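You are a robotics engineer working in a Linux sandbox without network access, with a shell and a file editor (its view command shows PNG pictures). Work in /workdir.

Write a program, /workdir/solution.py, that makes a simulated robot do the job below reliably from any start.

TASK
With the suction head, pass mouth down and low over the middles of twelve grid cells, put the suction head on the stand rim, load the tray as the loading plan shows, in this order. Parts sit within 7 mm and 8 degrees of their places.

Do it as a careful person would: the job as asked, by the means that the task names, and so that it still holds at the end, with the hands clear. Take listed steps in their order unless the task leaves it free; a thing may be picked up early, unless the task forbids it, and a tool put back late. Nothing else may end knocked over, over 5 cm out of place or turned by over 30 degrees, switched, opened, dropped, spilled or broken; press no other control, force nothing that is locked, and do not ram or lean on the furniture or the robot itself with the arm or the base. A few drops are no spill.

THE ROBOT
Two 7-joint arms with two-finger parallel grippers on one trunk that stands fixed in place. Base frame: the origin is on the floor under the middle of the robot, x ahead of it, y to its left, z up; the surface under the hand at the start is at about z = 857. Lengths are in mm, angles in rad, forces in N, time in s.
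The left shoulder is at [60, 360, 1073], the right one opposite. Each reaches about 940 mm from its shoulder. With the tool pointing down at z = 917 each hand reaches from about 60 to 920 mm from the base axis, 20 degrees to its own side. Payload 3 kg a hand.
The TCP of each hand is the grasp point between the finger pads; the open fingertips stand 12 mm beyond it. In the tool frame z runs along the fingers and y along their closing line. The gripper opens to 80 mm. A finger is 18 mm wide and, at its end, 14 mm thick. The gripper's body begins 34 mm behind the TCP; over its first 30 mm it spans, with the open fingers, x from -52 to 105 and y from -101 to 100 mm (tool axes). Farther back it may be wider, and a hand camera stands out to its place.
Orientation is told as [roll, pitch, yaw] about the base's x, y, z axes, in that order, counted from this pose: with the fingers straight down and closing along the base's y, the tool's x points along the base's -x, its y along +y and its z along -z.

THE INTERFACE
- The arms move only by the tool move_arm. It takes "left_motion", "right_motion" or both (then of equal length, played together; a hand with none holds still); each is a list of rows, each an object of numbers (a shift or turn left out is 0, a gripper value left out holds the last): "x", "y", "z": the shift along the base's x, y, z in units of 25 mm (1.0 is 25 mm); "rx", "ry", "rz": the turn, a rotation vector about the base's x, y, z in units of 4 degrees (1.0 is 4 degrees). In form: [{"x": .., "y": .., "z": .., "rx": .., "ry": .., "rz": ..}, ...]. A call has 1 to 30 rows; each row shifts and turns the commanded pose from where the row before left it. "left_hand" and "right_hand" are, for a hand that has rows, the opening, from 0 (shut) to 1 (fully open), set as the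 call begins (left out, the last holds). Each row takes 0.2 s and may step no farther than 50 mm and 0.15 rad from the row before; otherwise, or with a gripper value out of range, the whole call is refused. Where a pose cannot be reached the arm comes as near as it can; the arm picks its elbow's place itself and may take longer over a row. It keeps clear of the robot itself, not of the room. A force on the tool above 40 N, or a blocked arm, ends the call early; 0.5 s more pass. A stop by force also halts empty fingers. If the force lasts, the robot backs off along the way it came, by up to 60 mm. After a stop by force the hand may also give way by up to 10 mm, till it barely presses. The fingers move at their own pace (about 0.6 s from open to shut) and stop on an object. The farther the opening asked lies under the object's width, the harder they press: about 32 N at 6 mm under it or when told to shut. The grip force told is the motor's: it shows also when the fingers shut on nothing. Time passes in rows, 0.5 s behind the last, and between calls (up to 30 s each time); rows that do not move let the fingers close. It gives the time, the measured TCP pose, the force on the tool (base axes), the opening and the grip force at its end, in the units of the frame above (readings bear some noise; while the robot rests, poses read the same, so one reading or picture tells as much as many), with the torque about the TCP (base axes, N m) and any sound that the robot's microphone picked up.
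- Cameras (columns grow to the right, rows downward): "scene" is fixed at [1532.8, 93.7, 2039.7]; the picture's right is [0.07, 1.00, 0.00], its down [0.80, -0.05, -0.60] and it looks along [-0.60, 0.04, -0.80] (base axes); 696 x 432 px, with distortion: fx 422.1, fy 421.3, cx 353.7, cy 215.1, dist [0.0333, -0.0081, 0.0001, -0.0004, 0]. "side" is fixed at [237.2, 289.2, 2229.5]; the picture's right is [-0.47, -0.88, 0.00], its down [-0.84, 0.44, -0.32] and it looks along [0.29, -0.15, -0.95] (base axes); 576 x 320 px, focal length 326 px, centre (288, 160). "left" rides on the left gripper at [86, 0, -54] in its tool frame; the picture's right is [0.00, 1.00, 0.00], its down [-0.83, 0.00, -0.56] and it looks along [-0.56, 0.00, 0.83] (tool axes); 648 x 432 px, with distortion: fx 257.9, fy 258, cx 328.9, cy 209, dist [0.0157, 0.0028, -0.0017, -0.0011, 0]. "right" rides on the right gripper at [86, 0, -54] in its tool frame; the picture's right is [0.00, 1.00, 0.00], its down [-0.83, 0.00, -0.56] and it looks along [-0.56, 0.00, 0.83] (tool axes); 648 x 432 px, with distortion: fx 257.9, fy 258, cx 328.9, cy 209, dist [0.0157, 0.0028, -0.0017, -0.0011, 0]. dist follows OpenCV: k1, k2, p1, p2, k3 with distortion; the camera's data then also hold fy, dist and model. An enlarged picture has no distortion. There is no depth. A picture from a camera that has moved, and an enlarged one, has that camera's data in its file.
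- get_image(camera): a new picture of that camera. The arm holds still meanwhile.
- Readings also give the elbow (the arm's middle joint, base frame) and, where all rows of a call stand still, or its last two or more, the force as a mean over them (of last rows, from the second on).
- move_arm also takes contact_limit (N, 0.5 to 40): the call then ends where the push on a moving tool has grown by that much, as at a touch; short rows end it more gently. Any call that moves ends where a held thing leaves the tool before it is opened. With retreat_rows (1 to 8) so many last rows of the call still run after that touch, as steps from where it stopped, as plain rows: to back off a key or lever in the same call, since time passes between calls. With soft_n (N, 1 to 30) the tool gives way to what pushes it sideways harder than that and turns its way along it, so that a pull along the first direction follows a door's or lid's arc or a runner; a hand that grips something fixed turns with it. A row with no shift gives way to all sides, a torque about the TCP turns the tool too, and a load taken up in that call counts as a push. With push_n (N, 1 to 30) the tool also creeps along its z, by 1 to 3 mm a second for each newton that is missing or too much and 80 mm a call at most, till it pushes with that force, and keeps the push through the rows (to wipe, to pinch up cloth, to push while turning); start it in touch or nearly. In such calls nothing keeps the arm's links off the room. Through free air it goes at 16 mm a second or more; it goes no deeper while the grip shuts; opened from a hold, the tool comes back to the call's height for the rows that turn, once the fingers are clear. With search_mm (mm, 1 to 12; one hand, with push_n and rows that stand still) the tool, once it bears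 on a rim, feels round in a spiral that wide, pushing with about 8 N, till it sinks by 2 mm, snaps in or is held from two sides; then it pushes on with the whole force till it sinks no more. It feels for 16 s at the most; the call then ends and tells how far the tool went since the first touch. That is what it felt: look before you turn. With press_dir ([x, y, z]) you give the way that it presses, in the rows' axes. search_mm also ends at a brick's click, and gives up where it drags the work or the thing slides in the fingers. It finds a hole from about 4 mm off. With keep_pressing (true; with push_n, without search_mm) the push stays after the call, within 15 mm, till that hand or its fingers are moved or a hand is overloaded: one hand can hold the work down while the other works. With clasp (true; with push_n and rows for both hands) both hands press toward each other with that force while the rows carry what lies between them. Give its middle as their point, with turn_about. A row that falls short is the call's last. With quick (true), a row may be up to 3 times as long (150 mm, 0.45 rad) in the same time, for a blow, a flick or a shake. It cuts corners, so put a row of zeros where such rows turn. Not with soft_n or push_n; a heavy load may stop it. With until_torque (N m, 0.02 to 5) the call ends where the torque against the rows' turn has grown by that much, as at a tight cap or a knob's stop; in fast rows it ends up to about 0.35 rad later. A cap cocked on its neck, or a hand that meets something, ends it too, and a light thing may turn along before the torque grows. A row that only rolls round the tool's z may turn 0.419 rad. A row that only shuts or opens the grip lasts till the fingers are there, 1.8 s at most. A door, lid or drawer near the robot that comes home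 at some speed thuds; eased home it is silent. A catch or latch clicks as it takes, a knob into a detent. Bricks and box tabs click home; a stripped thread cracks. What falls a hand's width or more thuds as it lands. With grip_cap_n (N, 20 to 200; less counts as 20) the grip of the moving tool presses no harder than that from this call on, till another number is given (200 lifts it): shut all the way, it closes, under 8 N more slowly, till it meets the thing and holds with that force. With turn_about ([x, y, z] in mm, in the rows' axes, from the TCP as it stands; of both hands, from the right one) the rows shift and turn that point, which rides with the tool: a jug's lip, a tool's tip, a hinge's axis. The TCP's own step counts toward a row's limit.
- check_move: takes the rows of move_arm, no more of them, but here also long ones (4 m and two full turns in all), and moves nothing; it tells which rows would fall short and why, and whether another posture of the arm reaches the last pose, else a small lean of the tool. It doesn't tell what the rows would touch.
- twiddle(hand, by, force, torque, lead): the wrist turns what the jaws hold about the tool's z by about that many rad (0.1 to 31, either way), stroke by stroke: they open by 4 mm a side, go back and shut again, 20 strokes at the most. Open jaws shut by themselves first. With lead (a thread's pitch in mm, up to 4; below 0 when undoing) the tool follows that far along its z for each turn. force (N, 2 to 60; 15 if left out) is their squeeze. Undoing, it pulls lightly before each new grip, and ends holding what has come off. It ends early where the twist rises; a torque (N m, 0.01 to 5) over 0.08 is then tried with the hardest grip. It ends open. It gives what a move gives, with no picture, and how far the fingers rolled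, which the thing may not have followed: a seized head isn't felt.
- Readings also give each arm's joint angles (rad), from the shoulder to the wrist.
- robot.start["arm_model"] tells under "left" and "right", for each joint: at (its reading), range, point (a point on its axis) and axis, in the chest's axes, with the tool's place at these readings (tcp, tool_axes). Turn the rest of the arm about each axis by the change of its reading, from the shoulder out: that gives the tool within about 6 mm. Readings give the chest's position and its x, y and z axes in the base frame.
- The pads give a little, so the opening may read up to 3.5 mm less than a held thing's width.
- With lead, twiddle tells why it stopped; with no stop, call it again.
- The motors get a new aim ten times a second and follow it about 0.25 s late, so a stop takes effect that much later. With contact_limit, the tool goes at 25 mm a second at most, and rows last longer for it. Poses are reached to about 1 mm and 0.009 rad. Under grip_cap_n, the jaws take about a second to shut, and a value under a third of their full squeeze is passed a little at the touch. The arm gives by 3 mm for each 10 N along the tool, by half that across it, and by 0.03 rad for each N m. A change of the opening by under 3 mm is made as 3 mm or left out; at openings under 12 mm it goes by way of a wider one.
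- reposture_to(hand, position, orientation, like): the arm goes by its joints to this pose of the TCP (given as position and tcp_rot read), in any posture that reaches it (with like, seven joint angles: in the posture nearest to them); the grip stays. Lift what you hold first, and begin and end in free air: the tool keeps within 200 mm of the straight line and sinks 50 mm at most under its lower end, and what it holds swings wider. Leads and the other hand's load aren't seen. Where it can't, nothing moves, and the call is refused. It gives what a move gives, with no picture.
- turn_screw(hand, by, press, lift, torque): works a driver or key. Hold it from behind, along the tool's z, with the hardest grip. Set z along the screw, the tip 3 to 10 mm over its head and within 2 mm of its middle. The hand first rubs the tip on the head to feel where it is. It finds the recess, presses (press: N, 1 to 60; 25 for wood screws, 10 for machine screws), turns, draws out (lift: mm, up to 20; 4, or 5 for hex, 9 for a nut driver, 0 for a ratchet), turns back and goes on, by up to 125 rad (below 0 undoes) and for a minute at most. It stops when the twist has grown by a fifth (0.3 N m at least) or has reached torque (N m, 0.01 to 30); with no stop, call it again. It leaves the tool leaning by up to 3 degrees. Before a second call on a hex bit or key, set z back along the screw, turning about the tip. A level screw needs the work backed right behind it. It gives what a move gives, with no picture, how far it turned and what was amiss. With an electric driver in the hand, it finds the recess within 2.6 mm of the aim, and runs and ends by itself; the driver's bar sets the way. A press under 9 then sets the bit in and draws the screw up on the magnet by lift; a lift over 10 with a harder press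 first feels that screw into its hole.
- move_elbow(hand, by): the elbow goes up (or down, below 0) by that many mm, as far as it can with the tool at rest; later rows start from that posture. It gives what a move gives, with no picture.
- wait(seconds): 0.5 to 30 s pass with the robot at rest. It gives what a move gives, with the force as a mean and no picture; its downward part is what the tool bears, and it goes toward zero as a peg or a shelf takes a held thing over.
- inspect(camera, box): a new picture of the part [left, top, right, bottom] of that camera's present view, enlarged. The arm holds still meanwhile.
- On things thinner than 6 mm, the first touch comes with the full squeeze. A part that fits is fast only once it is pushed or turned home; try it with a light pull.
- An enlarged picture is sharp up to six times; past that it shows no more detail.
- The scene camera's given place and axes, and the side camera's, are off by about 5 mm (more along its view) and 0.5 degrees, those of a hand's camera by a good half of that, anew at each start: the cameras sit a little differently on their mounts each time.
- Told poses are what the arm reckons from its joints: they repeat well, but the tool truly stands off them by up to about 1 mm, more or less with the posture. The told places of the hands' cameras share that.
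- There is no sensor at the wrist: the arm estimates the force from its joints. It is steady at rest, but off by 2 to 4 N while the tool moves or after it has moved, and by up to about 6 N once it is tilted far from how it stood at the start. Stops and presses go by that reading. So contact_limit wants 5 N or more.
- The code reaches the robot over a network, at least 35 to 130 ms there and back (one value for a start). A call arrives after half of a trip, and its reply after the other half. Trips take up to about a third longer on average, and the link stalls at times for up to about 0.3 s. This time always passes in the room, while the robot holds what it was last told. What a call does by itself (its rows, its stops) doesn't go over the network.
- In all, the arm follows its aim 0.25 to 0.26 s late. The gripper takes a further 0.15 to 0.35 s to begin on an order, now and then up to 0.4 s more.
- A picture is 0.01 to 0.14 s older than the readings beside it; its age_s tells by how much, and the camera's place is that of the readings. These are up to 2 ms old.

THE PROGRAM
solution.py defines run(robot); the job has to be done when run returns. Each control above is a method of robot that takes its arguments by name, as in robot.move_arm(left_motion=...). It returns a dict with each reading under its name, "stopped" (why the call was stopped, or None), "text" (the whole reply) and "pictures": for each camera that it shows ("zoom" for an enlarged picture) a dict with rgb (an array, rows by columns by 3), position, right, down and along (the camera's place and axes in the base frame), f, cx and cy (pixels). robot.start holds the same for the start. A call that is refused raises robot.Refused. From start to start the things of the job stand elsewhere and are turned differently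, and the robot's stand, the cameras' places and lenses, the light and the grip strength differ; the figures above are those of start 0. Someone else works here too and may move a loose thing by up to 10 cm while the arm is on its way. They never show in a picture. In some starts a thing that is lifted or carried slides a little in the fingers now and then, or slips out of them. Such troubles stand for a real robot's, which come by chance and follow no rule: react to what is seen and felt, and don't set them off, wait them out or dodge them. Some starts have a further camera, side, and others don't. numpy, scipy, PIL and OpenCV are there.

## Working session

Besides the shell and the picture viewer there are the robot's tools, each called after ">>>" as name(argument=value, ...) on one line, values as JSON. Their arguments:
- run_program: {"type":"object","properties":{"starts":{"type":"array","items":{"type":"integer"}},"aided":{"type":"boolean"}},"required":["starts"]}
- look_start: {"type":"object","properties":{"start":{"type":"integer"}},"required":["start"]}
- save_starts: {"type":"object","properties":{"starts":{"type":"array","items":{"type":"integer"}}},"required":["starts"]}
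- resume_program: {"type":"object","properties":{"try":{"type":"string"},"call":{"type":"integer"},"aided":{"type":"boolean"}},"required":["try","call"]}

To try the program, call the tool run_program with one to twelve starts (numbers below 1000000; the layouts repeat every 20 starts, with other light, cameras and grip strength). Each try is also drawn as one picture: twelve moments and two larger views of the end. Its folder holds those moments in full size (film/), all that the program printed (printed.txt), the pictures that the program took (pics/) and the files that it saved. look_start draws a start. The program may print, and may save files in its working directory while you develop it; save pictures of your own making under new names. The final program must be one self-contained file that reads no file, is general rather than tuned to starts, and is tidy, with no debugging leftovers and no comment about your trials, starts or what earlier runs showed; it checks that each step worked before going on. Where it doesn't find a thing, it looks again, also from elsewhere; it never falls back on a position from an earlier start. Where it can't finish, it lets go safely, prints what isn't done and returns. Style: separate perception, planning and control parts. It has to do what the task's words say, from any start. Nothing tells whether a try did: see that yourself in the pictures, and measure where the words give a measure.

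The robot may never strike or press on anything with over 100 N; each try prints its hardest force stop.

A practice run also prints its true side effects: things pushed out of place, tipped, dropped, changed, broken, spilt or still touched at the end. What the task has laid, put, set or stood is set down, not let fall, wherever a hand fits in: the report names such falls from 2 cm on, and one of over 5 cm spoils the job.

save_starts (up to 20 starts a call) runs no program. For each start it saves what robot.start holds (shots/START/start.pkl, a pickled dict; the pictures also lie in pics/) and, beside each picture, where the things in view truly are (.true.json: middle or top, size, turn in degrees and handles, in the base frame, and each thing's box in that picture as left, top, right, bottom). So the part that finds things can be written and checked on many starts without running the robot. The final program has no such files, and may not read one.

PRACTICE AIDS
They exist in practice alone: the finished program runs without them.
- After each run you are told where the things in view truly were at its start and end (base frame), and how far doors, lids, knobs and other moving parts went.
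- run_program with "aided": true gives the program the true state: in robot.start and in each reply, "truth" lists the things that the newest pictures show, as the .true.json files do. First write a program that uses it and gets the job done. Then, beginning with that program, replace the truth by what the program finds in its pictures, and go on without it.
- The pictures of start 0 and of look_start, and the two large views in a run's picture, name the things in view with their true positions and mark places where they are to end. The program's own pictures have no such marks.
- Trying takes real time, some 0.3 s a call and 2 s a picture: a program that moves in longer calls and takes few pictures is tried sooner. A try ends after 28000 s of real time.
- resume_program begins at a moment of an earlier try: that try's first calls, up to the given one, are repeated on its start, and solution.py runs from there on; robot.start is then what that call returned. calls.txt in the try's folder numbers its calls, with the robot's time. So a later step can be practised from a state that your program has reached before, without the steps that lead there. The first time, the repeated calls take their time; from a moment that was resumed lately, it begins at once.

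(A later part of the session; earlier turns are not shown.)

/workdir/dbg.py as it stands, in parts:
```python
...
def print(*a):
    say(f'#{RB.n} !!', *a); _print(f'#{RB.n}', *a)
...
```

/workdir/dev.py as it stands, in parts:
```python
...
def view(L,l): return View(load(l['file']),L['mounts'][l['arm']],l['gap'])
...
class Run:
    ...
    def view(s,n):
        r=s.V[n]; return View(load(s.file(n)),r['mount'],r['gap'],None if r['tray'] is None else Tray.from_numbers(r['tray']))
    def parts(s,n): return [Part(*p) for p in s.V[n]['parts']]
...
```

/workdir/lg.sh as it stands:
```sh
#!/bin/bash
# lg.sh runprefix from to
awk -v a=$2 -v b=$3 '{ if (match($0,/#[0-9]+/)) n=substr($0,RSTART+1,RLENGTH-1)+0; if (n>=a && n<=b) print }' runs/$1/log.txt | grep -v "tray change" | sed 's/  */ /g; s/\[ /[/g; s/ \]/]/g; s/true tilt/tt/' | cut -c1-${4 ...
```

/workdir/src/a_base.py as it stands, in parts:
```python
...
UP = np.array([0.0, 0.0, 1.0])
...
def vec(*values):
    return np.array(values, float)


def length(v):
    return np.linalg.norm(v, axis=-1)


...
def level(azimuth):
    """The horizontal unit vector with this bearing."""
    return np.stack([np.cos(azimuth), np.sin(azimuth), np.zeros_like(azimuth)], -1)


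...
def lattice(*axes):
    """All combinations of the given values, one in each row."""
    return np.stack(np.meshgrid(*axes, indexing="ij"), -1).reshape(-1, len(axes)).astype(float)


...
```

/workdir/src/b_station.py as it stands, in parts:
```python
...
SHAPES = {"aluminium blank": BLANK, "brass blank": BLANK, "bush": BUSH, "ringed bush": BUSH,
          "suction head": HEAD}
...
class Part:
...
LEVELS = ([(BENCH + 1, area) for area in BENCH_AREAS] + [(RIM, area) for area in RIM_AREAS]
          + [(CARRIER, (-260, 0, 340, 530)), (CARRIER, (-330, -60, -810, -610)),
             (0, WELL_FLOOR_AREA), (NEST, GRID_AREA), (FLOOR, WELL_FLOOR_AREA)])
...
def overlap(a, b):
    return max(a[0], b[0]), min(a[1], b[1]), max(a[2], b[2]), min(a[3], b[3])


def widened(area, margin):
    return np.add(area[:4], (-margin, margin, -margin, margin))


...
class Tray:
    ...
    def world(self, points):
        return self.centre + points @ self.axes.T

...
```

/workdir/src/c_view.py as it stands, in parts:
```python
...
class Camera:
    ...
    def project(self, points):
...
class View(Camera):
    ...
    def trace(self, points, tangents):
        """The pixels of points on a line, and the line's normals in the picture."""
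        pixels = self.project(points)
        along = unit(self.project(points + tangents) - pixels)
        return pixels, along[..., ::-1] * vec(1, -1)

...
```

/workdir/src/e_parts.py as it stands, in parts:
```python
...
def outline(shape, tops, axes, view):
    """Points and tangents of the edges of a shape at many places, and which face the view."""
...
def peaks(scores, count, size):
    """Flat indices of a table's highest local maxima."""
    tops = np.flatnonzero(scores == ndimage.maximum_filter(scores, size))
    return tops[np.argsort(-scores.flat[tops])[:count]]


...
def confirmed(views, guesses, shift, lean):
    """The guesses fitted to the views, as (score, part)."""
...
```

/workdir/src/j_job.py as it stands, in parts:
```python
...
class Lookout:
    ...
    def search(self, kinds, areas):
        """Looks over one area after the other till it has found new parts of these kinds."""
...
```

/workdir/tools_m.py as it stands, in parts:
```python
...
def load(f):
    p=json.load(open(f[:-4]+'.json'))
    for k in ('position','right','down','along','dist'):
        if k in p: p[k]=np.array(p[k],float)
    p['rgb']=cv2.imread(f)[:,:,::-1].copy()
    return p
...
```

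```bash
cd /workdir; ./lg.sh 015_start4 0 100 170; echo; cat runs/015_start4/printed.txt | tail -12
```

```text
#7 cal left [-1.8 6.9 -2.5 1. -0.3 -0.4] tray [802.2 148.1 840.6 -1.1 0.3 1.3 -0.5 1.2]
plan 01br 02al 03al 11br 12al 13al 22al 23al 32bu 33bu 43bu
#24 find brass blank [-440 130 290 700] lean 0.00: brass top[586.1 488.8 929.1] lean 0 s0.63; brass top[787.2 492.2 929.8] lean 1 s0.52; alumi top[471.4 623.8 932.2] lean
#31 cal right [-0. 4.7 -3.3 2.5 0.8 -8.3] tray [801.1 148.8 838.1 -2.6 0.1 1.4 -0.9 1.3]
#44 find bush [-540 10 -820 -540] lean 0.00: ringe top[622.1 -568.4 927.6] lean 1 s0.52; bush top[561.7 -496.6 928.1] lean 0 s0.46; bush top[442.9 -515.4 925.4] lean 1 s0
#52 find suction head [-270 130 -330 -110] lean 0.00: 
#52 find suction head [-270 130 -330 -110] lean 1.57: sucti top[660.5 -74.1 862.2] lean 101 s0.30; sucti top[632.1 -72.6 817.9] lean 83 s0.30; sucti top[674.3 -72.8 817.7
#52 t145 PICK right sucti top[660.5 -74.1 862.2] lean 101 tilt -0.25 swing 2.0 hold 1.52 cost 5.7
 #55 refind failed sucti top[660.5 -74.1 862.2] lean 101 s0.04
#56 !! the suction head is not where it was
#64 find suction head [-265. -15. -319. -69.] lean 0.00: 
#64 find suction head [-265. -15. -319. -69.] lean 1.57: sucti top[657.4 -73.5 870.4] lean 76 s0.29; sucti top[622.4 -73.6 869.8] lean 75 s0.29; sucti top[703.9 -73.7 870
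#64 !! costs[usable] += pose_costs(limb, tray, parts, points[usable], azimuths[usable], tilts[usable], opening)
 ~~~~~~~~~~^^^^^^^^^^^^^^^^^^^^^^^^^^^^^^^^^^^^^^^^^^^^^^^^^^^^^^^^^^^^^^^^^^^^^^^^^^^^^
 File "solution.py", line 904, in pose_costs
 from_parts, from_furniture, over_ground = clearance(tray, parts, balls, radii)
 ~~~~~~~~~^^^^^^^^^^^^^^^^^^^^^^^^^^^
 File "solution.py", line 883, in clearance
 low, high = balls.reshape(-1, 3).min(0) - 110, balls.reshape(-1, 3).max(0) + 110
 ~~~~~~~~~~~~~~~~~~~~~~~~^^^
 return umr_minimum(a, axis, None, out, keepdims, initial, where)
ValueError: zero-size array to reduction operation minimum which has no identity

end t195 calls 64 cpu 265

#64    costs[usable] += pose_costs(limb, tray, parts, points[usable], azimuths[usable], tilts[usable], opening)
                     ~~~~~~~~~~^^^^^^^^^^^^^^^^^^^^^^^^^^^^^^^^^^^^^^^^^^^^^^^^^^^^^^^^^^^^^^^^^^^^^^^^^^^^^
  File "solution.py", line 904, in pose_costs
    from_parts, from_furniture, over_ground = clearance(tray, parts, balls, radii)
                                              ~~~~~~~~~^^^^^^^^^^^^^^^^^^^^^^^^^^^
  File "solution.py", line 883, in clearance
    low, high = balls.reshape(-1, 3).min(0) - 110, balls.reshape(-1, 3).max(0) + 110
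                ~~~~~~~~~~~~~~~~~~~~~~~~^^^
    return umr_minimum(a, axis, None, out, keepdims, initial, where)
ValueError: zero-size array to reduction operation minimum which has no identity
```

```bash
cd /workdir; ./lg.sh 015_start0 280 460 170
```

```text
 #280 review brass top[703.7 126.4 854.9] lean 1 err[1.6 -1.2 -0.1] tt 0
 #282 review brass top[704. 126.4 854.8] lean 1 err[1.7 -2.1 -0.2] tt 0
 #285 hold 0.48 side -1.1 top[-3.3 -0.3 5.] s0.38 gap 34.5 foot[-98.1 29.1 10.3] lean 2 q3 0.6 err[1.7 -1.4 -0.9] tt 0
 #285 INSERT (0, 1) seat[-164.6 32.2 -45.]
 #287 hold 0.48 side 1.1 top[-3.6 0.5 5.2] s0.47 gap 34.5 foot[-203.8 1.5 18.7] lean 1 q3 0.5 err[1.2 -1.2 -1.5] tt 1
 #290 hold 0.52 side -0.4 top[-2.3 -0.1 4.8] s0.36 gap 34.5 foot[-165.5 30.1 -43.8] lean 3 q3 0.4 err[1.3 -1.5 0.] tt 2
 #294 released off[0.9 -0.5 0.9] lean 1 err[1.5 -1.4 0.8] tt 0
#294 t636 PICK left alumi top[493.8 614.6 932.4] lean 0 tilt 0.50 swing 0.9 hold 0.51 cost 0.4
 #299 review alumi top[493.9 613.3 928.3] lean 1 err[0. -0.4 -4.7] tt 0
 #301 review alumi top[494.1 615.2 932.4] lean 1 err[0.1 0.6 -0.6] tt 0
 #305 hold 0.51 side -0.5 top[0.9 -0. -2.] s0.52 gap 34.5 foot[-306.5 514.9 54.] lean 1 q3 -1.5 err[0.3 1. -0.7] tt 1
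 #305 INSERT (0, 3) seat[-166.2 -95.5 -45.]
 #308 hold 0.51 side -0.3 top[0.8 -0.1 -1.7] s0.53 gap 34.2 foot[-208.6 -68.6 19.1] lean 0 q3 -1.7 err[0.5 0.5 -0.6] tt 1
 #311 hold 0.47 side 0.6 top[2.4 -0.1 -2.8] s0.47 gap 34.2 foot[-163.7 -96.5 -40.] lean 2 q3 -1.8 err[2.2 0.2 1.6] tt 1
 #315 released off[-0.5 -0.2 0.9] lean 3 err[1.7 0.1 0.5] tt 0
#315 t682 PICK left alumi top[573.5 679.8 928.3] lean 1 tilt 0.50 swing 1.1 hold 0.49 cost 1.5
 #319 review alumi top[573.6 680.3 928.1] lean 0 err[-0.3 0.1 -1.9] tt 0
 #321 review alumi top[573.5 680.9 929.7] lean 1 err[-0.4 0.6 -0.3] tt 0
 #325 hold 0.53 side 0.1 top[0.7 -0. -1.5] s0.31 gap 34.5 foot[-228.1 578.8 54.4] lean 1 q3 -1.6 err[0.1 0.7 -1.1] tt 0
 #325 INSERT (0, 2) seat[-166.1 -30.7 -45.]
 #326 STOP stopped in row 17 (left hand): the held thing left the tool;
#326 !! the aluminium blank slipped out
#336 find aluminium blank [-302. -52. 235. 485.] lean 0.00: alumi top[624. 465.5 929.] lean 0 s0.49
#336 t719 PICK left bush top[420.8 -32.8 926.5] lean 0 tilt 0.50 swing 0.0 hold 0.50 cost 0.3
 #339 review bush top[419.8 -31.2 927.1] lean 1 err[0.5 0.7 -0.9] tt 0
 #341 review bush top[419.5 -30.7 926.3] lean 0 err[0.5 1.2 -1.7] tt 0
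 #345 hold 0.50 side -0.1 top[0.5 -0. -1.] s0.41 gap 25.5 foot[-382.6 -130.3 54.4] lean 0 q3 -1.6 err[0.4 0.8 -1.] tt 0
 #345 INSERT (3, 2) seat[28.7 -31. -45.]
 #346 TEXT left hand out of reach, approached as far as the arm can: row 8 (row 8: joint 1 at its end (1 is at the shoulder); short by 28.0 mm and 0.01
#346 !! the left arm was held up on its way
 #346 SET at [417.1 -30. 869.5] tilt 0.50
 #348 hold 0.50 side -0.1 top[0.6 -0. -1.1] s0.40 gap 25.5 foot[-385. -130.3 54.4] lean 0 q3 -1.5 err[0.1 0.8 -1.] tt 0
 #354 released off[0.9 -0.4 -0.2] lean 3 err[-1. 1.7 -0.6] tt 0
#354 t756 PICK left brass top[823.1 682.5 928.1] lean 0 tilt 0.90 swing 0.8 hold 0.90 cost 5.4
 #357 review brass top[823.1 682.2 926.4] lean 2 err[0.5 1.1 -3.6] tt 0
 #359 review brass top[823. 682.1 927.] lean 3 err[0.2 1.5 -3.] tt 0
 #362 hold 0.85 side 0.7 top[4.2 0.1 1.] s0.55 gap 34.8 foot[22.5 584.1 54.6] lean 3 q3 -1.7 err[-0.5 1.3 -2.9] tt 1
 #362 INSERT (1, 1) seat[-98.8 32.2 -45.]
 #365 hold 0.84 side 2.3 top[4. 0.2 0.9] s0.51 gap 34.8 foot[-139.1 3. 28.] lean 2 q3 -1.7 err[0.4 2.3 -2.4] tt 3
 #368 hold 0.85 side 0.1 top[3.8 0.1 1.1] s0.54 gap 34.8 foot[-98.3 30.2 -41.2] lean 1 q3 -1.8 err[0.8 1.7 -3.3] tt 3
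 #372 released off[-2. -4.3 -5.4] lean 1 err[-1.1 0.5 -5.5] tt 0
#372 t792 PICK right brass top[701.1 128.1 849.5] lean 1 tilt 0.50 swing -0.2 hold 0.50 cost 9.2
 #378 review brass top[703.6 126.6 854.6] lean 1 err[1.5 -0.8 -0.4] tt 0
 #380 review brass top[703.3 126.5 854.2] lean 2 err[0.7 -2.4 -0.7] tt 0
 #383 hold 0.51 side 0.1 top[-2. 0.1 5.2] s0.38 gap 34.5 foot[-99.4 29.2 12.2] lean 1 q3 0.6 err[1.5 -1. 0.] tt 0
 #383 INSERT (1, 1) seat[-98.8 32.2 -45.]
 #385 hold 0.47 side -0.4 top[-3.4 -0.1 5.5] s0.42 gap 34.5 foot[-133.8 -1.2 25.8] lean 3 q3 0.6 err[1.7 -1.7 -1.4] tt 1
 #388 hold 0.52 side -0.1 top[-2.3 0.2 5.3] s0.35 gap 34.5 foot[-100.5 31.5 -44.1] lean 3 q3 0.5 err[1.6 -2.2 -0.5] tt 2
 #392 released off[-0.4 0.4 -0.5] lean 2 err[1.3 -2. -0.8] tt 0
#392 t834 PICK left alumi top[624. 465.5 929.] lean 0 tilt 0.50 swing 0.0 hold 0.50 cost 0.5
 #397 review alumi top[624.6 465.5 930.3] lean 1 err[0.9 0.7 0.3] tt 0
 #399 review alumi top[624.7 466.1 930.1] lean 1 err[0.3 1. 0.1] tt 0
 #402 hold 0.51 side -0.1 top[1.1 -0. -0.9] s0.49 gap 34.5 foot[-176.4 365.4 53.6] lean 1 q3 -1.5 err[0.1 0.6 0.5] tt 0
 #402 INSERT (0, 2) seat[-167.3 -31.6 -45.]
 #403 STOP stopped in row 6 (left hand): the held thing left the tool; 
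#403 !! the aluminium blank slipped out
#413 find aluminium blank [-303. -53. 120. 370.] lean 0.00: alumi top[625.7 421.6 929.] lean 0 s0.60
#413 t875 PICK left bush top[418. -30.4 927.4] lean 3 tilt 0.45 swing 0.0 hold 0.50 cost 0.3
 #416 review bush top[417.5 -30.2 925.4] lean 5 err[-2.2 2.5 -2.5] tt 0
 #418 review bush top[417.6 -29.7 926.3] lean 0 err[-0.4 1.1 -1.7] tt 0
 #421 hold 0.45 side 0.0 top[0.9 -0. -2.2] s0.41 gap 25.5 foot[-385.1 -130. 54.3] lean 0 q3 -1.5 err[0.1 0.6 -0.8] tt 0
 #421 INSERT (3, 2) seat[28.8 -30.5 -45.]
 #422 TEXT left hand out of reach, approached as far as the arm can: row 7 (row 7: joint 1 at its end (1 is at the shoulder); short by 10.0 mm and 0.0 
#422 !! the left arm was held up on its way
 #422 SET at [419.1 -32.1 869.7] tilt 0.45
 #424 hold 0.45 side -0.0 top[1. -0. -2.3] s0.40 gap 25.5 foot[-383.3 -131.7 53.2] lean 0 q3 -1.5 err[-0.1 1.1 -0.9] tt 0
 #426 STOP stopped in row 4 (left hand): the force on the tool changed 
 #430 released off[0.3 -0.9 -0.8] lean 4 err[-0.9 1.2 -1.] tt 0
#430 t912 PICK left alumi top[625.7 421.6 929.] lean 0 tilt 0.50 swing 0.0 hold 0.50 cost 0.5
 #433 review alumi top[625.9 421.6 928.8] lean 0 err[-0.2 0.6 -1.2] tt 0
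 #435 review alumi top[626.7 422.2 930.1] lean 1 err[0.3 1.1 0.1] tt 0
 #439 hold 0.52 side -0.1 top[1.2 -0. -1.7] s0.44 gap 34.2 foot[-175.4 322.3 54.] lean 1 q3 -1.5 err[0.3 0.6 -0.1] tt 0
 #439 INSERT (0, 2) seat[-167.3 -31.6 -45.]
 #440 STOP stopped in row 7 (left hand): the held thing left the tool; 
#440 !! the aluminium blank slipped out
#450 find aluminium blank [-303. -53. 44. 294.] lean 0.00: 
#450 find aluminium blank [-303. -53. 44. 294.] lean 1.57: alumi top[635.5 296.1 845.6] lean 103 s0.38; alumi top[555.6 266.2 817.5] lean 101 s0.34; alumi top[620.8 251.6
#450 !! costs[usable] += pose_costs(limb, tray, parts, points[usable], azimuths[usable], tilts[usable], opening)
 ~~~~~~~~~~^^^^^^^^^^^^^^^^^^^^^^^^^^^^^^^^^^^^^^^^^^^^^^^^^^^^^^^^^^^^^^^^^^^^^^^^^^^^^
 File "solution.py", line 904, in pose_costs
 from_parts, from_furniture, over_ground = clearance(tray, parts, balls, radii)
 ~~~~~~~~~^^^^^^^^^^^^^^^^^^^^^^^^^^^
 File "solution.py", line 883, in clearance
 low, high = balls.reshape(-1, 3).min(0) - 110, balls.reshape(-1, 3).max(0) + 110
 ~~~~~~~~~~~~~~~~~~~~~~~~^^^
 return umr_minimum(a, axis, None, out, keepdims, initial, where)
ValueError: zero-size array to reduction operation minimum which has no identity

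end t943 calls 450 cpu 160
```

```bash
cd /workdir; for s in 10 18; do echo == $s; grep -E "PICK|!!|find .*:.*top" runs/015_start$s/log.txt | sed 's/  */ /g' | cut -c1-135 | tail -24; done; cat > t20.py <<'E'
from dev import *
R=Run('015_start0')
for n,v in R.V.items():
    if n>20 and (n%3==0) and v['arm']=='left' and n<350: print(n,np.round(v['q'],1).tolist(),np.round(v['elbow']).tolist())
E
python t20.py | head -40; python - <<'E'
import pickle
s=pickle.load(open('/workdir/shots/0/start.pkl','rb'))
print(s['arm_model']['left']['range'])
E
```

```text
== 10
#231 !! the aluminium blank is not where it was
#240 find aluminium blank [-98. 152. 257. 507.] lean 0.00: alumi top[793.3 545.1 928.6] lean 0 s0.55
#240 t512 PICK left alumi top[793.3 545.1 928.6] lean 0 tilt 0.50 swing 0.2 hold 0.50 cost 0.5
#258 t548 PICK left alumi top[542. 526.4 931.7] lean 9 tilt 0.35 swing -0.2 hold 0.50 cost 0.2
#275 t579 PICK left alumi top[737.9 562.2 932. ] lean 0 tilt 0.50 swing 0.0 hold 0.50 cost 0.6
#292 t610 PICK left brass top[657.4 489.9 929.2] lean 1 tilt 0.50 swing 0.0 hold 0.49 cost 0.6
#310 t643 PICK left alumi top[529.1 617.6 931.1] lean 8 tilt 0.40 swing -0.3 hold 0.51 cost 0.9
#329 t678 PICK left alumi top[828.7 610.7 929.2] lean 0 tilt 0.50 swing 0.5 hold 0.50 cost 1.4
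#348 t715 PICK left brass top[845.2 674.2 929.1] lean 1 tilt 0.70 swing 0.2 hold 0.69 cost 2.3
#366 t749 PICK left bush top[417.1 20.2 927.1] lean 0 tilt 0.55 swing 1.0 hold 0.55 cost 2.5
#399 !! the bush does not go into its cell
#408 t810 PICK right bush top[ 378.7 -542.1 926.1] lean 1 tilt 0.75 swing 1.9 hold 0.77 cost 3.7
#428 t852 PICK left alumi top[631.6 706.9 929.2] lean 0 tilt 0.50 swing -0.1 hold 0.50 cost 1.3
#440 !! the aluminium blank slipped out
#450 find aluminium blank [-252. -2. 301. 551.] lean 1.57: alumi top[667. 625.4 899.9] lean 89 s0.66
#450 t894 PICK left bush top[417.2 19.9 927.5] lean 3 tilt 0.55 swing 1.1 hold 0.60 cost 2.6
#483 !! the bush does not go into its cell
#492 t970 PICK left alumi top[667. 625.4 899.9] lean 89 tilt 1.00 swing 1.1 hold -0.58 cost 4.2
#502 !! the aluminium blank slipped out
#512 find aluminium blank [-346. -96. 237. 487.] lean 1.57: alumi top[725.3 567.4 900. ] lean 89 s0.68; alumi top[459.2 639. 879. ] lea
#512 t1005 PICK left bush top[418.1 18.9 926.5] lean 3 tilt 0.55 swing 1.2 hold 0.59 cost 2.6
#528 t1044 PICK left bush top[418. 19.6 926.4] lean 3 tilt 0.55 swing 1.1 hold 0.60 cost 2.6
#561 !! the bush does not go into its cell
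#570 !! costs[usable] += pose_costs(limb, tray, parts, points[usable], azimuths[usable], tilts[usable], opening)
== 18
#24 find brass blank [-440 130 290 700] lean 0.00: brass top[889.3 240.9 928.7] lean 1 s0.58; brass top[536.9 381.8 929.6] lean 1 s0.60
#43 find bush [-540 10 -820 -540] lean 0.00: bush top[ 532.8 -921.3 929.5] lean 0 s0.51; ringe top[ 600.3 -921.3 929.1] lean 0 s0.51; b
#51 find suction head [-270 130 -330 -110] lean 0.00: sucti top[ 692.6 -467.2 918.9] lean 0 s0.56
#51 t143 PICK right sucti top[ 692.6 -467.2 918.9] lean 0 tilt 0.50 swing 0.0 hold 0.50 cost 0.0
#108 t254 PICK right bush top[ 500.1 -804.8 926.6] lean 0 tilt 0.50 swing 0.0 hold 0.50 cost 0.2
#132 t299 PICK right bush top[ 532.8 -921.3 929.5] lean 0 tilt 0.50 swing -0.0 hold 0.51 cost 0.4
#151 t338 PICK right bush top[ 417.7 -877.4 926.5] lean 0 tilt 0.50 swing -0.0 hold 0.50 cost 0.3
#169 t373 PICK right alumi top[805.2 161.3 930.3] lean 1 tilt 0.70 swing -0.0 hold 0.69 cost 2.2
#178 !! the aluminium blank slipped out
#190 find aluminium blank [-203. 47. 167. 417.] lean 0.00: alumi top[767.9 142.2 930. ] lean 0 s0.64
#190 t416 PICK right alumi top[767.9 142.2 930. ] lean 0 tilt 0.60 swing -0.0 hold 0.60 cost 0.6
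#211 t470 PICK right alumi top[541.5 220. 931.4] lean 9 tilt 0.35 swing -0.3 hold 0.50 cost 0.7
#220 !! the aluminium blank slipped out
#232 find aluminium blank [-277. -27. 131. 381.] lean 1.57: alumi top[638.8 93.3 877.2] lean 90 s0.36; alumi top[531.6 197.3 894.1] lea
#232 !! costs[usable] += pose_costs(limb, tray, parts, points[usable], azimuths[usable], tilts[usable], opening)
24 [0.2, 0.8, -0.7, 1.3, 0.2, 0.8, -2.5] [330.0, 372.0, 1257.0]
195 [2.7, -1.1, -2.0, 1.7, -1.5, 0.8, -2.3] [362.0, 427.0, 1178.0]
198 [2.8, -1.3, -2.0, 1.4, -1.5, 0.7, -2.4] [382.0, 385.0, 1124.0]
207 [2.1, -1.1, -2.0, 1.7, -1.4, 0.8, -2.4] [267.0, 581.0, 1195.0]
210 [2.1, -1.0, -2.0, 1.7, -1.4, 0.8, -2.4] [263.0, 580.0, 1205.0]
219 [2.6, -1.2, -1.9, 1.6, -1.4, 0.8, -2.8] [360.0, 461.0, 1155.0]
225 [1.4, -0.4, -1.4, 2.5, -0.9, 1.2, -0.5] [127.0, 477.0, 1370.0]
267 [2.8, -0.9, -2.0, 1.9, -1.8, 1.4, -1.0] [336.0, 389.0, 1246.0]
270 [2.8, -1.0, -2.1, 1.8, -1.9, 1.3, -1.0] [356.0, 403.0, 1204.0]
315 [2.5, -1.3, -1.7, 2.0, -1.8, 1.0, -2.2] [352.0, 485.0, 1148.0]
321 [1.5, -1.1, -1.7, 2.0, -1.6, 1.5, -1.1] [120.0, 649.0, 1213.0]
330 [1.2, -1.2, -1.1, 2.6, -1.3, 1.2, -2.3] [32.0, 655.0, 1211.0]
336 [1.6, -1.2, -1.4, 2.3, -1.6, 1.1, -2.3] [141.0, 646.0, 1209.0]
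339 [2.3, -1.1, -1.4, 2.4, -1.6, 1.0, -2.2] [311.0, 503.0, 1226.0]
345 [2.4, -1.1, -1.6, 2.4, -1.7, 0.9, -2.1] [321.0, 496.0, 1215.0]
348 [2.4, -1.4, -1.5, 2.5, -1.8, 1.2, -2.2] [342.0, 514.0, 1132.0]
[[-2.86234, 2.86234], [-1.72788, 1.72788], [-2.86234, 2.86234], [0.10472, 3.03687], [-2.86234, 2.86234], [-0.57596, 3.12414], [-3.64774, 2.07694]]
```

```bash
cd /workdir; cat > t20.py <<'E'
from dev import *
for r in ['015_start0','015_start10','015_start3']:
    R=Run(r)
    for arm in ('left','right'):
        last=None; out=[]
        for n,v in R.V.items():
            if v['arm']==arm:
                q=np.array(v['q'])
                if last is None or abs(q[2]-last)>0.45: out.append(f"{n}:{' '.join('%.1f'%x for x in q)}"); last=q[2]
        print(r,arm,' | '.join(out[:9]))
E
python t20.py; sed -n 1,12p runs/015_start0/calls.txt | cut -c1-150; ./lg.sh 015_start10 366 410 170
```

```text
015_start0 left 3:0.5 0.6 0.3 1.3 -0.6 1.7 -0.9 | 16:-0.3 -0.4 -0.5 2.7 -0.5 0.3 -2.8 | 188:1.6 -0.7 -1.7 2.2 -1.3 0.7 -2.3 | 223:1.2 -0.5 -1.2 2.4 -0.9 1.4 -0.6 | 232:2.6 -1.1 -1.9 1.9 -1.6 0.7 -2.2 | 299:1.1 -1.0 -1.3 2.4 -1.5 1.5 -1.2 | 311:2.5 -1.4 -1.8 1.9 -1.9 0.9 -2.2 | 330:1.2 -1.2 -1.1 2.6 -1.3 1.2 -2.3 | 341:2.4 -1.1 -1.6 2.4 -1.8 0.9 -2.1
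015_start0 right 0:0.2 -0.2 0.1 2.1 0.0 1.2 0.3 | 40:-0.2 -0.3 -0.4 2.6 -0.3 0.3 -2.9 | 100:1.5 1.2 -1.7 2.5 0.5 0.9 -1.8 | 109:0.5 1.0 -0.1 1.3 -0.1 0.1 -2.9 | 144:0.4 -0.3 -0.9 2.5 -1.2 1.1 -0.9 | 153:0.1 1.0 0.5 1.4 -0.9 0.2 -2.7 | 178:1.3 0.0 -0.4 2.5 -1.1 0.9 -0.9 | 280:0.1 0.9 0.7 1.4 -0.6 0.5 -3.2
015_start10 left 3:0.5 0.6 0.3 1.3 -0.6 1.7 -0.8 | 16:-0.3 -0.3 -0.5 2.6 -0.4 0.3 -2.8 | 129:0.1 1.0 0.3 1.3 -0.9 0.2 -2.5 | 154:1.5 0.0 -0.6 2.5 -1.2 0.8 -0.9 | 234:-0.2 0.2 0.1 2.1 -0.0 0.3 -3.1 | 285:1.4 0.8 -1.0 1.9 0.2 0.6 -1.9 | 297:0.1 0.3 -0.3 2.3 0.5 0.1 -3.6 | 303:1.3 0.7 -1.0 2.0 0.2 0.6 -1.9 | 315:1.5 -0.2 -2.0 2.5 -0.3 0.2 -3.3
015_start10 right 0:0.6 -0.3 0.2 2.3 0.0 1.1 0.7 | 38:0.2 -0.6 -0.4 2.6 -0.3 0.9 -2.9 | 55:1.3 1.1 -1.1 1.8 0.2 0.2 -2.2 | 72:1.2 1.1 -0.6 1.4 -0.0 -0.1 -2.4 | 84:0.6 1.1 0.0 1.1 -0.4 -0.1 -2.8 | 92:1.0 1.1 -0.9 1.6 0.2 0.0 -2.4 | 101:1.2 0.4 -1.4 2.4 0.1 0.4 -2.5 | 110:1.4 0.1 -0.6 2.7 -0.4 -0.2 -2.8 | 116:0.8 -0.1 0.0 2.6 -0.0 0.1 -3.1
015_start3 left 3:0.6 0.6 0.3 1.3 -0.6 1.7 -0.9 | 16:-0.2 -0.6 -0.4 2.6 -0.3 0.9 -2.9 | 210:0.1 0.7 0.4 1.8 -0.1 0.2 -3.5 | 220:-2.1 0.6 1.9 2.5 -0.8 0.7 -2.9 | 228:-0.2 0.8 0.8 1.8 -1.2 0.5 -2.4 | 238:-0.1 1.0 0.3 0.8 -1.2 1.2 -1.5 | 283:-0.3 0.6 0.8 2.0 -1.2 0.3 -2.3 | 293:-1.8 0.3 1.3 2.3 -0.8 0.3 -2.6 | 295:-1.4 0.4 0.9 2.3 -1.1 0.2 -2.3
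015_start3 right 0:0.2 0.1 0.1 1.8 -0.0 1.2 0.3 | 31:-0.1 0.5 0.6 2.0 -0.7 0.3 -2.7 | 38:-0.1 -0.4 -0.3 2.7 -0.3 0.3 -2.9 | 102:1.5 0.5 -1.7 2.5 -0.4 0.5 -1.5 | 111:0.1 1.0 0.3 1.3 -0.8 0.1 -2.5 | 136:1.4 0.0 -0.4 2.5 -1.2 0.8 -0.9 | 153:0.3 0.7 0.1 1.6 -0.2 0.3 -3.0 | 172:-0.0 0.9 0.6 1.4 -0.7 0.4 -3.0 | 348:-0.6 -0.1 0.1 2.6 0.1 -0.0 -3.2
1 6.7 s move_arm
2 11.3 s move_arm
3 11.4 s get_image
4 14.1 s move_arm
5 14.2 s get_image
6 17.7 s move_arm
7 17.8 s get_image
8 23.4 s move_arm
9 28.6 s move_arm
10 28.7 s get_image
11 28.9 s inspect
12 32.4 s move_arm
 #366 released off[-1.3 -0.6 -2.] lean 1 err[-0.4 -0.1 -2.7] tt 0
#366 t749 PICK left bush top[417.1 20.2 927.1] lean 0 tilt 0.55 swing 1.0 hold 0.55 cost 2.5
 #369 review bush top[417.8 21.1 925.6] lean 3 err[-0.6 -0. -2.4] tt 0
 #371 review bush top[417.5 21.4 927.2] lean 0 err[0.5 0.6 -0.8] tt 0
 #374 hold 0.55 side 0.4 top[1.2 0. -1.9] s0.45 gap 25.5 foot[-384.6 -128.7 53.9] lean 0 q3 -1.5 err[0.6 0.5 -0.8] tt 0
 #374 INSERT (4, 3) seat[96.6 -95.1 -45.]
 #377 hold 0.56 side -0.1 top[1.6 -0. -2.1] s0.38 gap 25.5 foot[50.2 -78. 26.8] lean 0 q3 -1.9 err[0.3 -0.1 0.1] tt 1
 #378 TEXT left hand out of reach, approached as far as the arm can: row 3 (row 3: joint 1 at its end (1 is at the shoulder); short by 5.0 mm and 0.0 r
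 #379 TEXT left hand out of reach, approached as far as the arm can: row 1 (row 1: joint 1 at its end (1 is at the shoulder); short by 10.0 mm and 0.0 
 #380 hold 0.56 side 0.2 top[2.1 0. -2.5] s0.44 gap 25.5 foot[70.1 -84.1 25.6] lean 0 q3 -1.5 err[0.8 -0.2 0.1] tt 0
 #383 hold 0.56 side -0.0 top[1.1 -0. -1.7] s0.44 gap 25.5 foot[51.2 -78.4 23.6] lean 1 q3 -1.7 err[0.4 -0.6 -0.8] tt 1
 #384 TEXT left hand out of reach, approached as far as the arm can: row 3 (row 3: joint 1 at its end (1 is at the shoulder); short by 5.0 mm and 0.0 r
 #385 TEXT left hand out of reach, approached as far as the arm can: row 1 (row 1: joint 1 at its end (1 is at the shoulder); short by 9.0 mm and 0.0 r
 #386 hold 0.56 side 0.2 top[2.1 0. -2.5] s0.41 gap 25.5 foot[69.5 -84.7 23.9] lean 0 q3 -1.6 err[0.8 -1.1 0.5] tt 1
 #389 hold 0.56 side -0.0 top[1.5 -0. -2.1] s0.44 gap 25.5 foot[51.7 -78. 24.8] lean 0 q3 -1.7 err[0.8 -0.1 -0.5] tt 1
 #390 TEXT left hand out of reach, approached as far as the arm can: row 3 (row 3: joint 1 at its end (1 is at the shoulder); short by 6.0 mm and 0.0 r
 #391 TEXT left hand out of reach, approached as far as the arm can: row 1 (row 1: joint 1 at its end (1 is at the shoulder); short by 9.0 mm and 0.0 r
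 #392 hold 0.56 side 0.2 top[1.8 0. -2.3] s0.42 gap 25.5 foot[70.5 -84.7 23.7] lean 0 q3 -1.6 err[0.9 -0.9 0.4] tt 1
 #395 hold 0.56 side 0.1 top[1.5 -0. -2.1] s0.45 gap 25.5 foot[51.3 -78.3 24.3] lean 0 q3 -1.7 err[-0.2 -0.5 0.] tt 1
 #396 TEXT left hand out of reach, approached as far as the arm can: row 3 (row 3: joint 1 at its end (1 is at the shoulder); short by 6.0 mm and 0.0 r
 #397 TEXT left hand out of reach, approached as far as the arm can: row 1 (row 1: joint 1 at its end (1 is at the shoulder); short by 9.0 mm and 0.0 r
 #398 hold 0.56 side 0.1 top[2. 0. -2.5] s0.41 gap 25.5 foot[69.1 -84.7 23.9] lean 0 q3 -1.6 err[0.4 -1. 0.6] tt 1
#399 !! the bush does not go into its cell
 #399 SET at [417.2 19.4 869.8] tilt 0.56
 #402 hold 0.51 side -0.3 top[-4.5 0.1 3.9] s0.34 gap 25.2 foot[-383. -130.2 45.3] lean 3 q3 -1.4 err[0.7 0.1 -3.] tt 0
 #408 released off[-0. 0.5 -0.2] lean 3 err[-1.3 -0.8 -0.4] tt 0
#408 t810 PICK right bush top[378.7 -542.1 926.1] lean 1 tilt 0.75 swing 1.9 hold 0.77 cost 3.7
```

```bash
cd /workdir; cat > t21.py <<'E'
from dev import *
cases=[('015_start4',45,52,'suction head'),('015_start4',57,64,'suction head'),('015_start0',442,450,'aluminium blank'),('015_start10',442,450,'aluminium blank'),('015_start10',504,512,'aluminium blank'),('015_start18',222,232,'aluminium blank')]
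ims=[]
for r,a,b,kind in cases:
    R=Run(r); ns=[n for n in R.V if a<=n<=b]
    T={}
    for n in ns:
        tr=R.V[n]['truth']; tr=tr['things'] if isinstance(tr,dict) else tr
        for t in tr:
            if t.get('tilt',0)>30: T[t['name']]=t
    print(r,ns,[{k:v for k,v in t.items() if k not in('box','boxes')} for t in T.values()], R.V[ns[-1]]['tray'][:4])
    t=list(T.values())[0]
    best=sorted(ns,key=lambda n:length(R.view(n).project(np.array(t['centre']))-vec(324,150)))[0]
    v=R.view(best); u=v.project(np.array(t['centre']))
    ims.append(cv2.resize(cv2.getRectSubPix(v.rgb[:,:,::-1].astype(np.uint8),(160,120),tuple(u)),None,fx=3,fy=3,interpolation=cv2.INTER_CUBIC))
cv2.imwrite('v/a.png',np.vstack([np.hstack(ims[:3]),np.hstack(ims[3:])]))
E
python t21.py
```

```text
015_start4 [46, 48, 50, 52] [{'name': 'suction head', 'centre': [793.0, -19.0, 870.0], 'size': [57.0, 57.0, 60.0], 'yaw': 171.0, 'tilt': 97, 'foot_top_z': [826.0, 914.0]}] [801.1 148.8 838.1  -2.6]
015_start4 [58, 60, 62, 64] [{'name': 'suction head', 'centre': [793.0, -19.0, 870.0], 'size': [57.0, 57.0, 60.0], 'yaw': 171.0, 'tilt': 97, 'foot_top_z': [826.0, 914.0]}] [801.1 148.8 838.1  -2.6]
015_start0 [444, 446, 448, 450] [{'name': 'aluminium blank', 'centre': [637.0, 266.0, 853.0], 'size': [35.0, 35.0, 60.0], 'yaw': 0.0, 'tilt': 76, 'foot_top_z': [826.0, 879.0]}] [802.  100.5 839.9   2.1]
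015_start10 [444, 446, 448, 450] [{'name': 'aluminium blank', 'centre': [663.0, 596.0, 900.0], 'size': [35.0, 35.0, 60.0], 'yaw': -6.0, 'tilt': 90, 'foot_top_z': [880.0, 920.0]}] [802.4 149.  839.8  -1.1]
015_start10 [506, 508, 510, 512] [{'name': 'aluminium blank', 'centre': [695.0, 564.0, 900.0], 'size': [35.0, 35.0, 60.0], 'yaw': -82.0, 'tilt': 90, 'foot_top_z': [880.0, 920.0]}] [802.5 148.8 839.8  -1.2]
015_start18 [226, 228, 230, 232] [{'name': 'aluminium blank', 'centre': [640.0, 63.0, 878.0], 'size': [35.0, 35.0, 60.0], 'yaw': 2.0, 'tilt': 90, 'foot_top_z': [858.0, 897.0]}] [ 802.1 -200.2  840.7    2.8]
```

View /workdir/v/a.png

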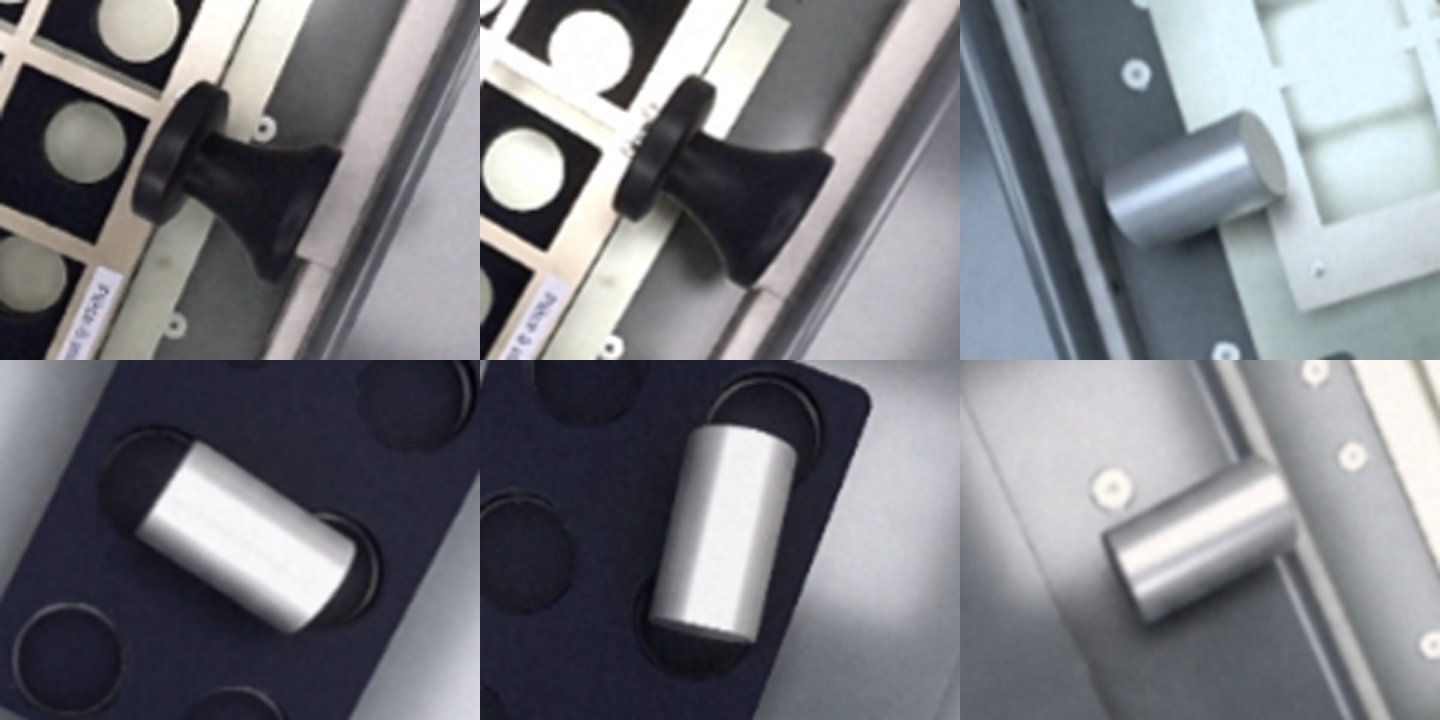

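```bash
cd /workdir; cat > t22.py <<'E'
from dev import *
import dev
cases=[('015_start4',45,52,'suction head',(-270,130,-330,-110)),('015_start4',57,64,'suction head',(-135,115,-300,-50)),('015_start0',442,450,'aluminium blank',(-303,-53,44,294)),('015_start10',442,450,'aluminium blank',(-252,-2,301,551)),('015_start10',504,512,'aluminium blank',(-346,-96,237,487)),('015_start18',222,232,'aluminium blank',(-277,-27,131,381))]
def evid2(views, shape, tops, axes, slack):
    total, count = np.zeros(len(tops)), np.zeros(len(tops))
    for view in views:
        for first in range(0, len(tops), 1000):
            some = slice(first, first + 1000)
            points, tangents, seen = outline(shape, tops[some], axes[some], view)
            support, in_view = view.support(points, tangents, slack)
            w=(support - 0.1) * seen * in_view
            _,n=view.trace(points,tangents); z=(n[...,0]+1j*n[...,1])**2
            total[some] += w.sum(1)-abs((w*z).sum(1))
            m=seen*in_view
            count[some] += m.sum(1)-abs((m*z).sum(1))
    return total, count
def fl(views, kind, tray, area, floor, count, lean, ev, step=6.0):
    shape = SHAPES[kind]
    xs, ys = np.arange(*area[:2], step), np.arange(*area[2:], step)
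    middles = tray.world(lattice(xs, ys, (floor + shape.radius * np.sin(lean) + shape.height / 2 * np.cos(lean),)))
    ways = np.linspace(0, 2 * np.pi, int(20 * np.sin(lean) + 0.5), endpoint=False)
    ways = ways[ways < np.pi] if shape.reversible and lean > 1.5 else ways
    axes = np.sin(lean) * level(ways) + np.cos(lean) * UP
    totals = np.array([ev(views, shape, middles + axis * shape.height / 2, np.tile(axis, (len(middles), 1)), 2.5)[0] for axis in axes])
    guesses = [Part(kind, middles[k] + axes[way] * shape.height / 2, axes[way])
               for k in peaks(totals.max(0).reshape(len(xs), len(ys)), count, 3)
               for way in np.argsort(-totals[:, k])[:2]]
    return confirmed(views, guesses, vec(2.5, 2.5, 3), 0.1)
out=[]
for r,a,b,kind,area in cases[int(sys.argv[1])::2]:
    R=Run(r); ns=[n for n in R.V if a<=n<=b]; views=[R.view(n) for n in ns]; tray=views[0].tray
    tr=R.V[ns[0]]['truth']; T=[t for n in ns for t in (R.V[n]['truth']['things'] if isinstance(tr,dict) else R.V[n]['truth']) if t.get('tilt',0)>30][0]
    known=R.parts(ns[0]); fits=[]; t0=time.time()
    for floor, ga in LEVELS:
        patch = overlap(area, widened(ga, 12))
        if patch[1] - patch[0] > 12 and patch[3] - patch[2] > 12: fits+=fl(views,kind,tray,patch,floor,5,np.pi/2,evid2)
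    rows=[]
    for m,p in fits:
        t,c=evid2(views,p.shape,p.top[None],p.axis[None],0.5)
        rows.append((t[0]/(c[0]+12),m,length(p.middle-T['centre']),np.degrees(p.lean),min([length(p.middle-k.middle) for k in known]+[999])))
    rows=np.array(sorted(rows,reverse=True)); tru=rows[:,2]<9
    print(r,'%.0fs'%(time.time()-t0),'\n true',np.round(rows[tru][:2]*[100,100,1,1,1]).tolist(),'\n false',np.round(rows[(rows[:,2]>33)&(rows[:,4]>33)][:3]*[100,100,1,1,1]).tolist())
E
(python t22.py 0 > /tmp/o0 & python t22.py 1 > /tmp/o1; wait; cat /tmp/o0 /tmp/o1)
```

```text
015_start4 71s 
 true [[32.0, 36.0, 2.0, 96.0, 505.0], [8.0, 22.0, 1.0, 84.0, 505.0]] 
 false [[13.0, 14.0, 126.0, 89.0, 478.0], [11.0, 10.0, 81.0, 84.0, 456.0], [11.0, 11.0, 78.0, 81.0, 453.0]]
015_start0 19s 
 true [[34.0, 38.0, 1.0, 103.0, 140.0], [33.0, 38.0, 1.0, 103.0, 140.0]] 
 false [[23.0, 29.0, 82.0, 94.0, 139.0], [23.0, 31.0, 81.0, 86.0, 139.0], [22.0, 28.0, 43.0, 84.0, 127.0]]
015_start10 15s 
 true [[62.0, 68.0, 1.0, 89.0, 387.0], [62.0, 68.0, 1.0, 89.0, 387.0]] 
 false [[26.0, 29.0, 220.0, 89.0, 484.0], [24.0, 28.0, 203.0, 90.0, 358.0], [24.0, 28.0, 203.0, 91.0, 359.0]]
015_start4 64s 
 true [[31.0, 37.0, 2.0, 96.0, 132.0], [13.0, 24.0, 2.0, 83.0, 132.0]] 
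 false [[13.0, 14.0, 123.0, 74.0, 163.0], [12.0, 12.0, 74.0, 91.0, 119.0], [11.0, 17.0, 128.0, 101.0, 173.0]]
015_start10 13s 
 true [[67.0, 66.0, 1.0, 89.0, 420.0], [67.0, 66.0, 1.0, 89.0, 420.0]] 
 false [[9.0, 16.0, 58.0, 99.0, 454.0], [7.0, 16.0, 60.0, 92.0, 454.0], [7.0, 11.0, 39.0, 93.0, 447.0]]
015_start18 24s 
 true [[36.0, 36.0, 1.0, 90.0, 242.0], [27.0, 34.0, 2.0, 96.0, 243.0]] 
 false [[21.0, 29.0, 153.0, 82.0, 227.0], [20.0, 33.0, 152.0, 111.0, 228.0], [20.0, 27.0, 142.0, 84.0, 271.0]]
```

```bash
cd /workdir; cat > slides.py <<'E'
import re,sys,glob,numpy as np
for d in sys.argv[1:]:
  for f in sorted(glob.glob(f'runs/{d}*/log.txt')):
    last=None; out=[]; n=0
    for l in open(f):
        if 'PICK' in l: last=None; kind=l.split()[4]; n+=1
        m=re.search(r'#(\d+) hold .* top\[([^\]]*)\].*?(err\[([^\]]*)\])',l)
        if m:
            t=np.array(m.group(2).split(),float); e=np.array(m.group(4).split(),float)
            depth=t[2]*0.87-t[0]*0.5+e[2]
            if last is not None and abs(depth-last)>2.2: out.append(f'#{m.group(1)} {kind} {depth-last:.1f}')
            last=depth
        if 'slipped' in l: out.append(l.split()[0]+' '+kind+' OUT')
    print(f.split('/')[1],n,'picks:',' | '.join(out))
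E
python slides.py 014 015; grep -h "left the tool" runs/015*/calls.txt | head -3; sed -n 324,328p runs/015_start0/calls.txt
```

```text
014_start1 6 picks: 
015_start0 18 picks: #326 alumi OUT | #403 alumi OUT | #440 alumi OUT
015_start10 20 picks: #402 bush 5.2 | #440 alumi OUT | #502 alumi OUT
015_start18 7 picks: #144 bush 2.2 | #178 alumi OUT | #220 alumi OUT
015_start3 14 picks: 
015_start4 1 picks: 
324 701.5 s move_arm
325 701.6 s get_image
326 706.2 s move_arm
327 708.2 s move_arm
328 710.4 s move_arm
```

```bash
cd /workdir; cat > t23.py <<'E'
from dev import *
R=Run('015_start4')
ims=[]
for n in (46,50): ims.append(R.view(n).rgb[:,:,::-1].astype(np.uint8))
R=Run('015_start0')
for n in (446,448): ims.append(R.view(n).rgb[:,:,::-1].astype(np.uint8))
cv2.imwrite('v/a.png',cv2.resize(np.vstack([np.hstack(ims[:2]),np.hstack(ims[2:])]),None,fx=1.3,fy=1.3,interpolation=cv2.INTER_CUBIC))
E
python t23.py
```

```text
(no output)
```

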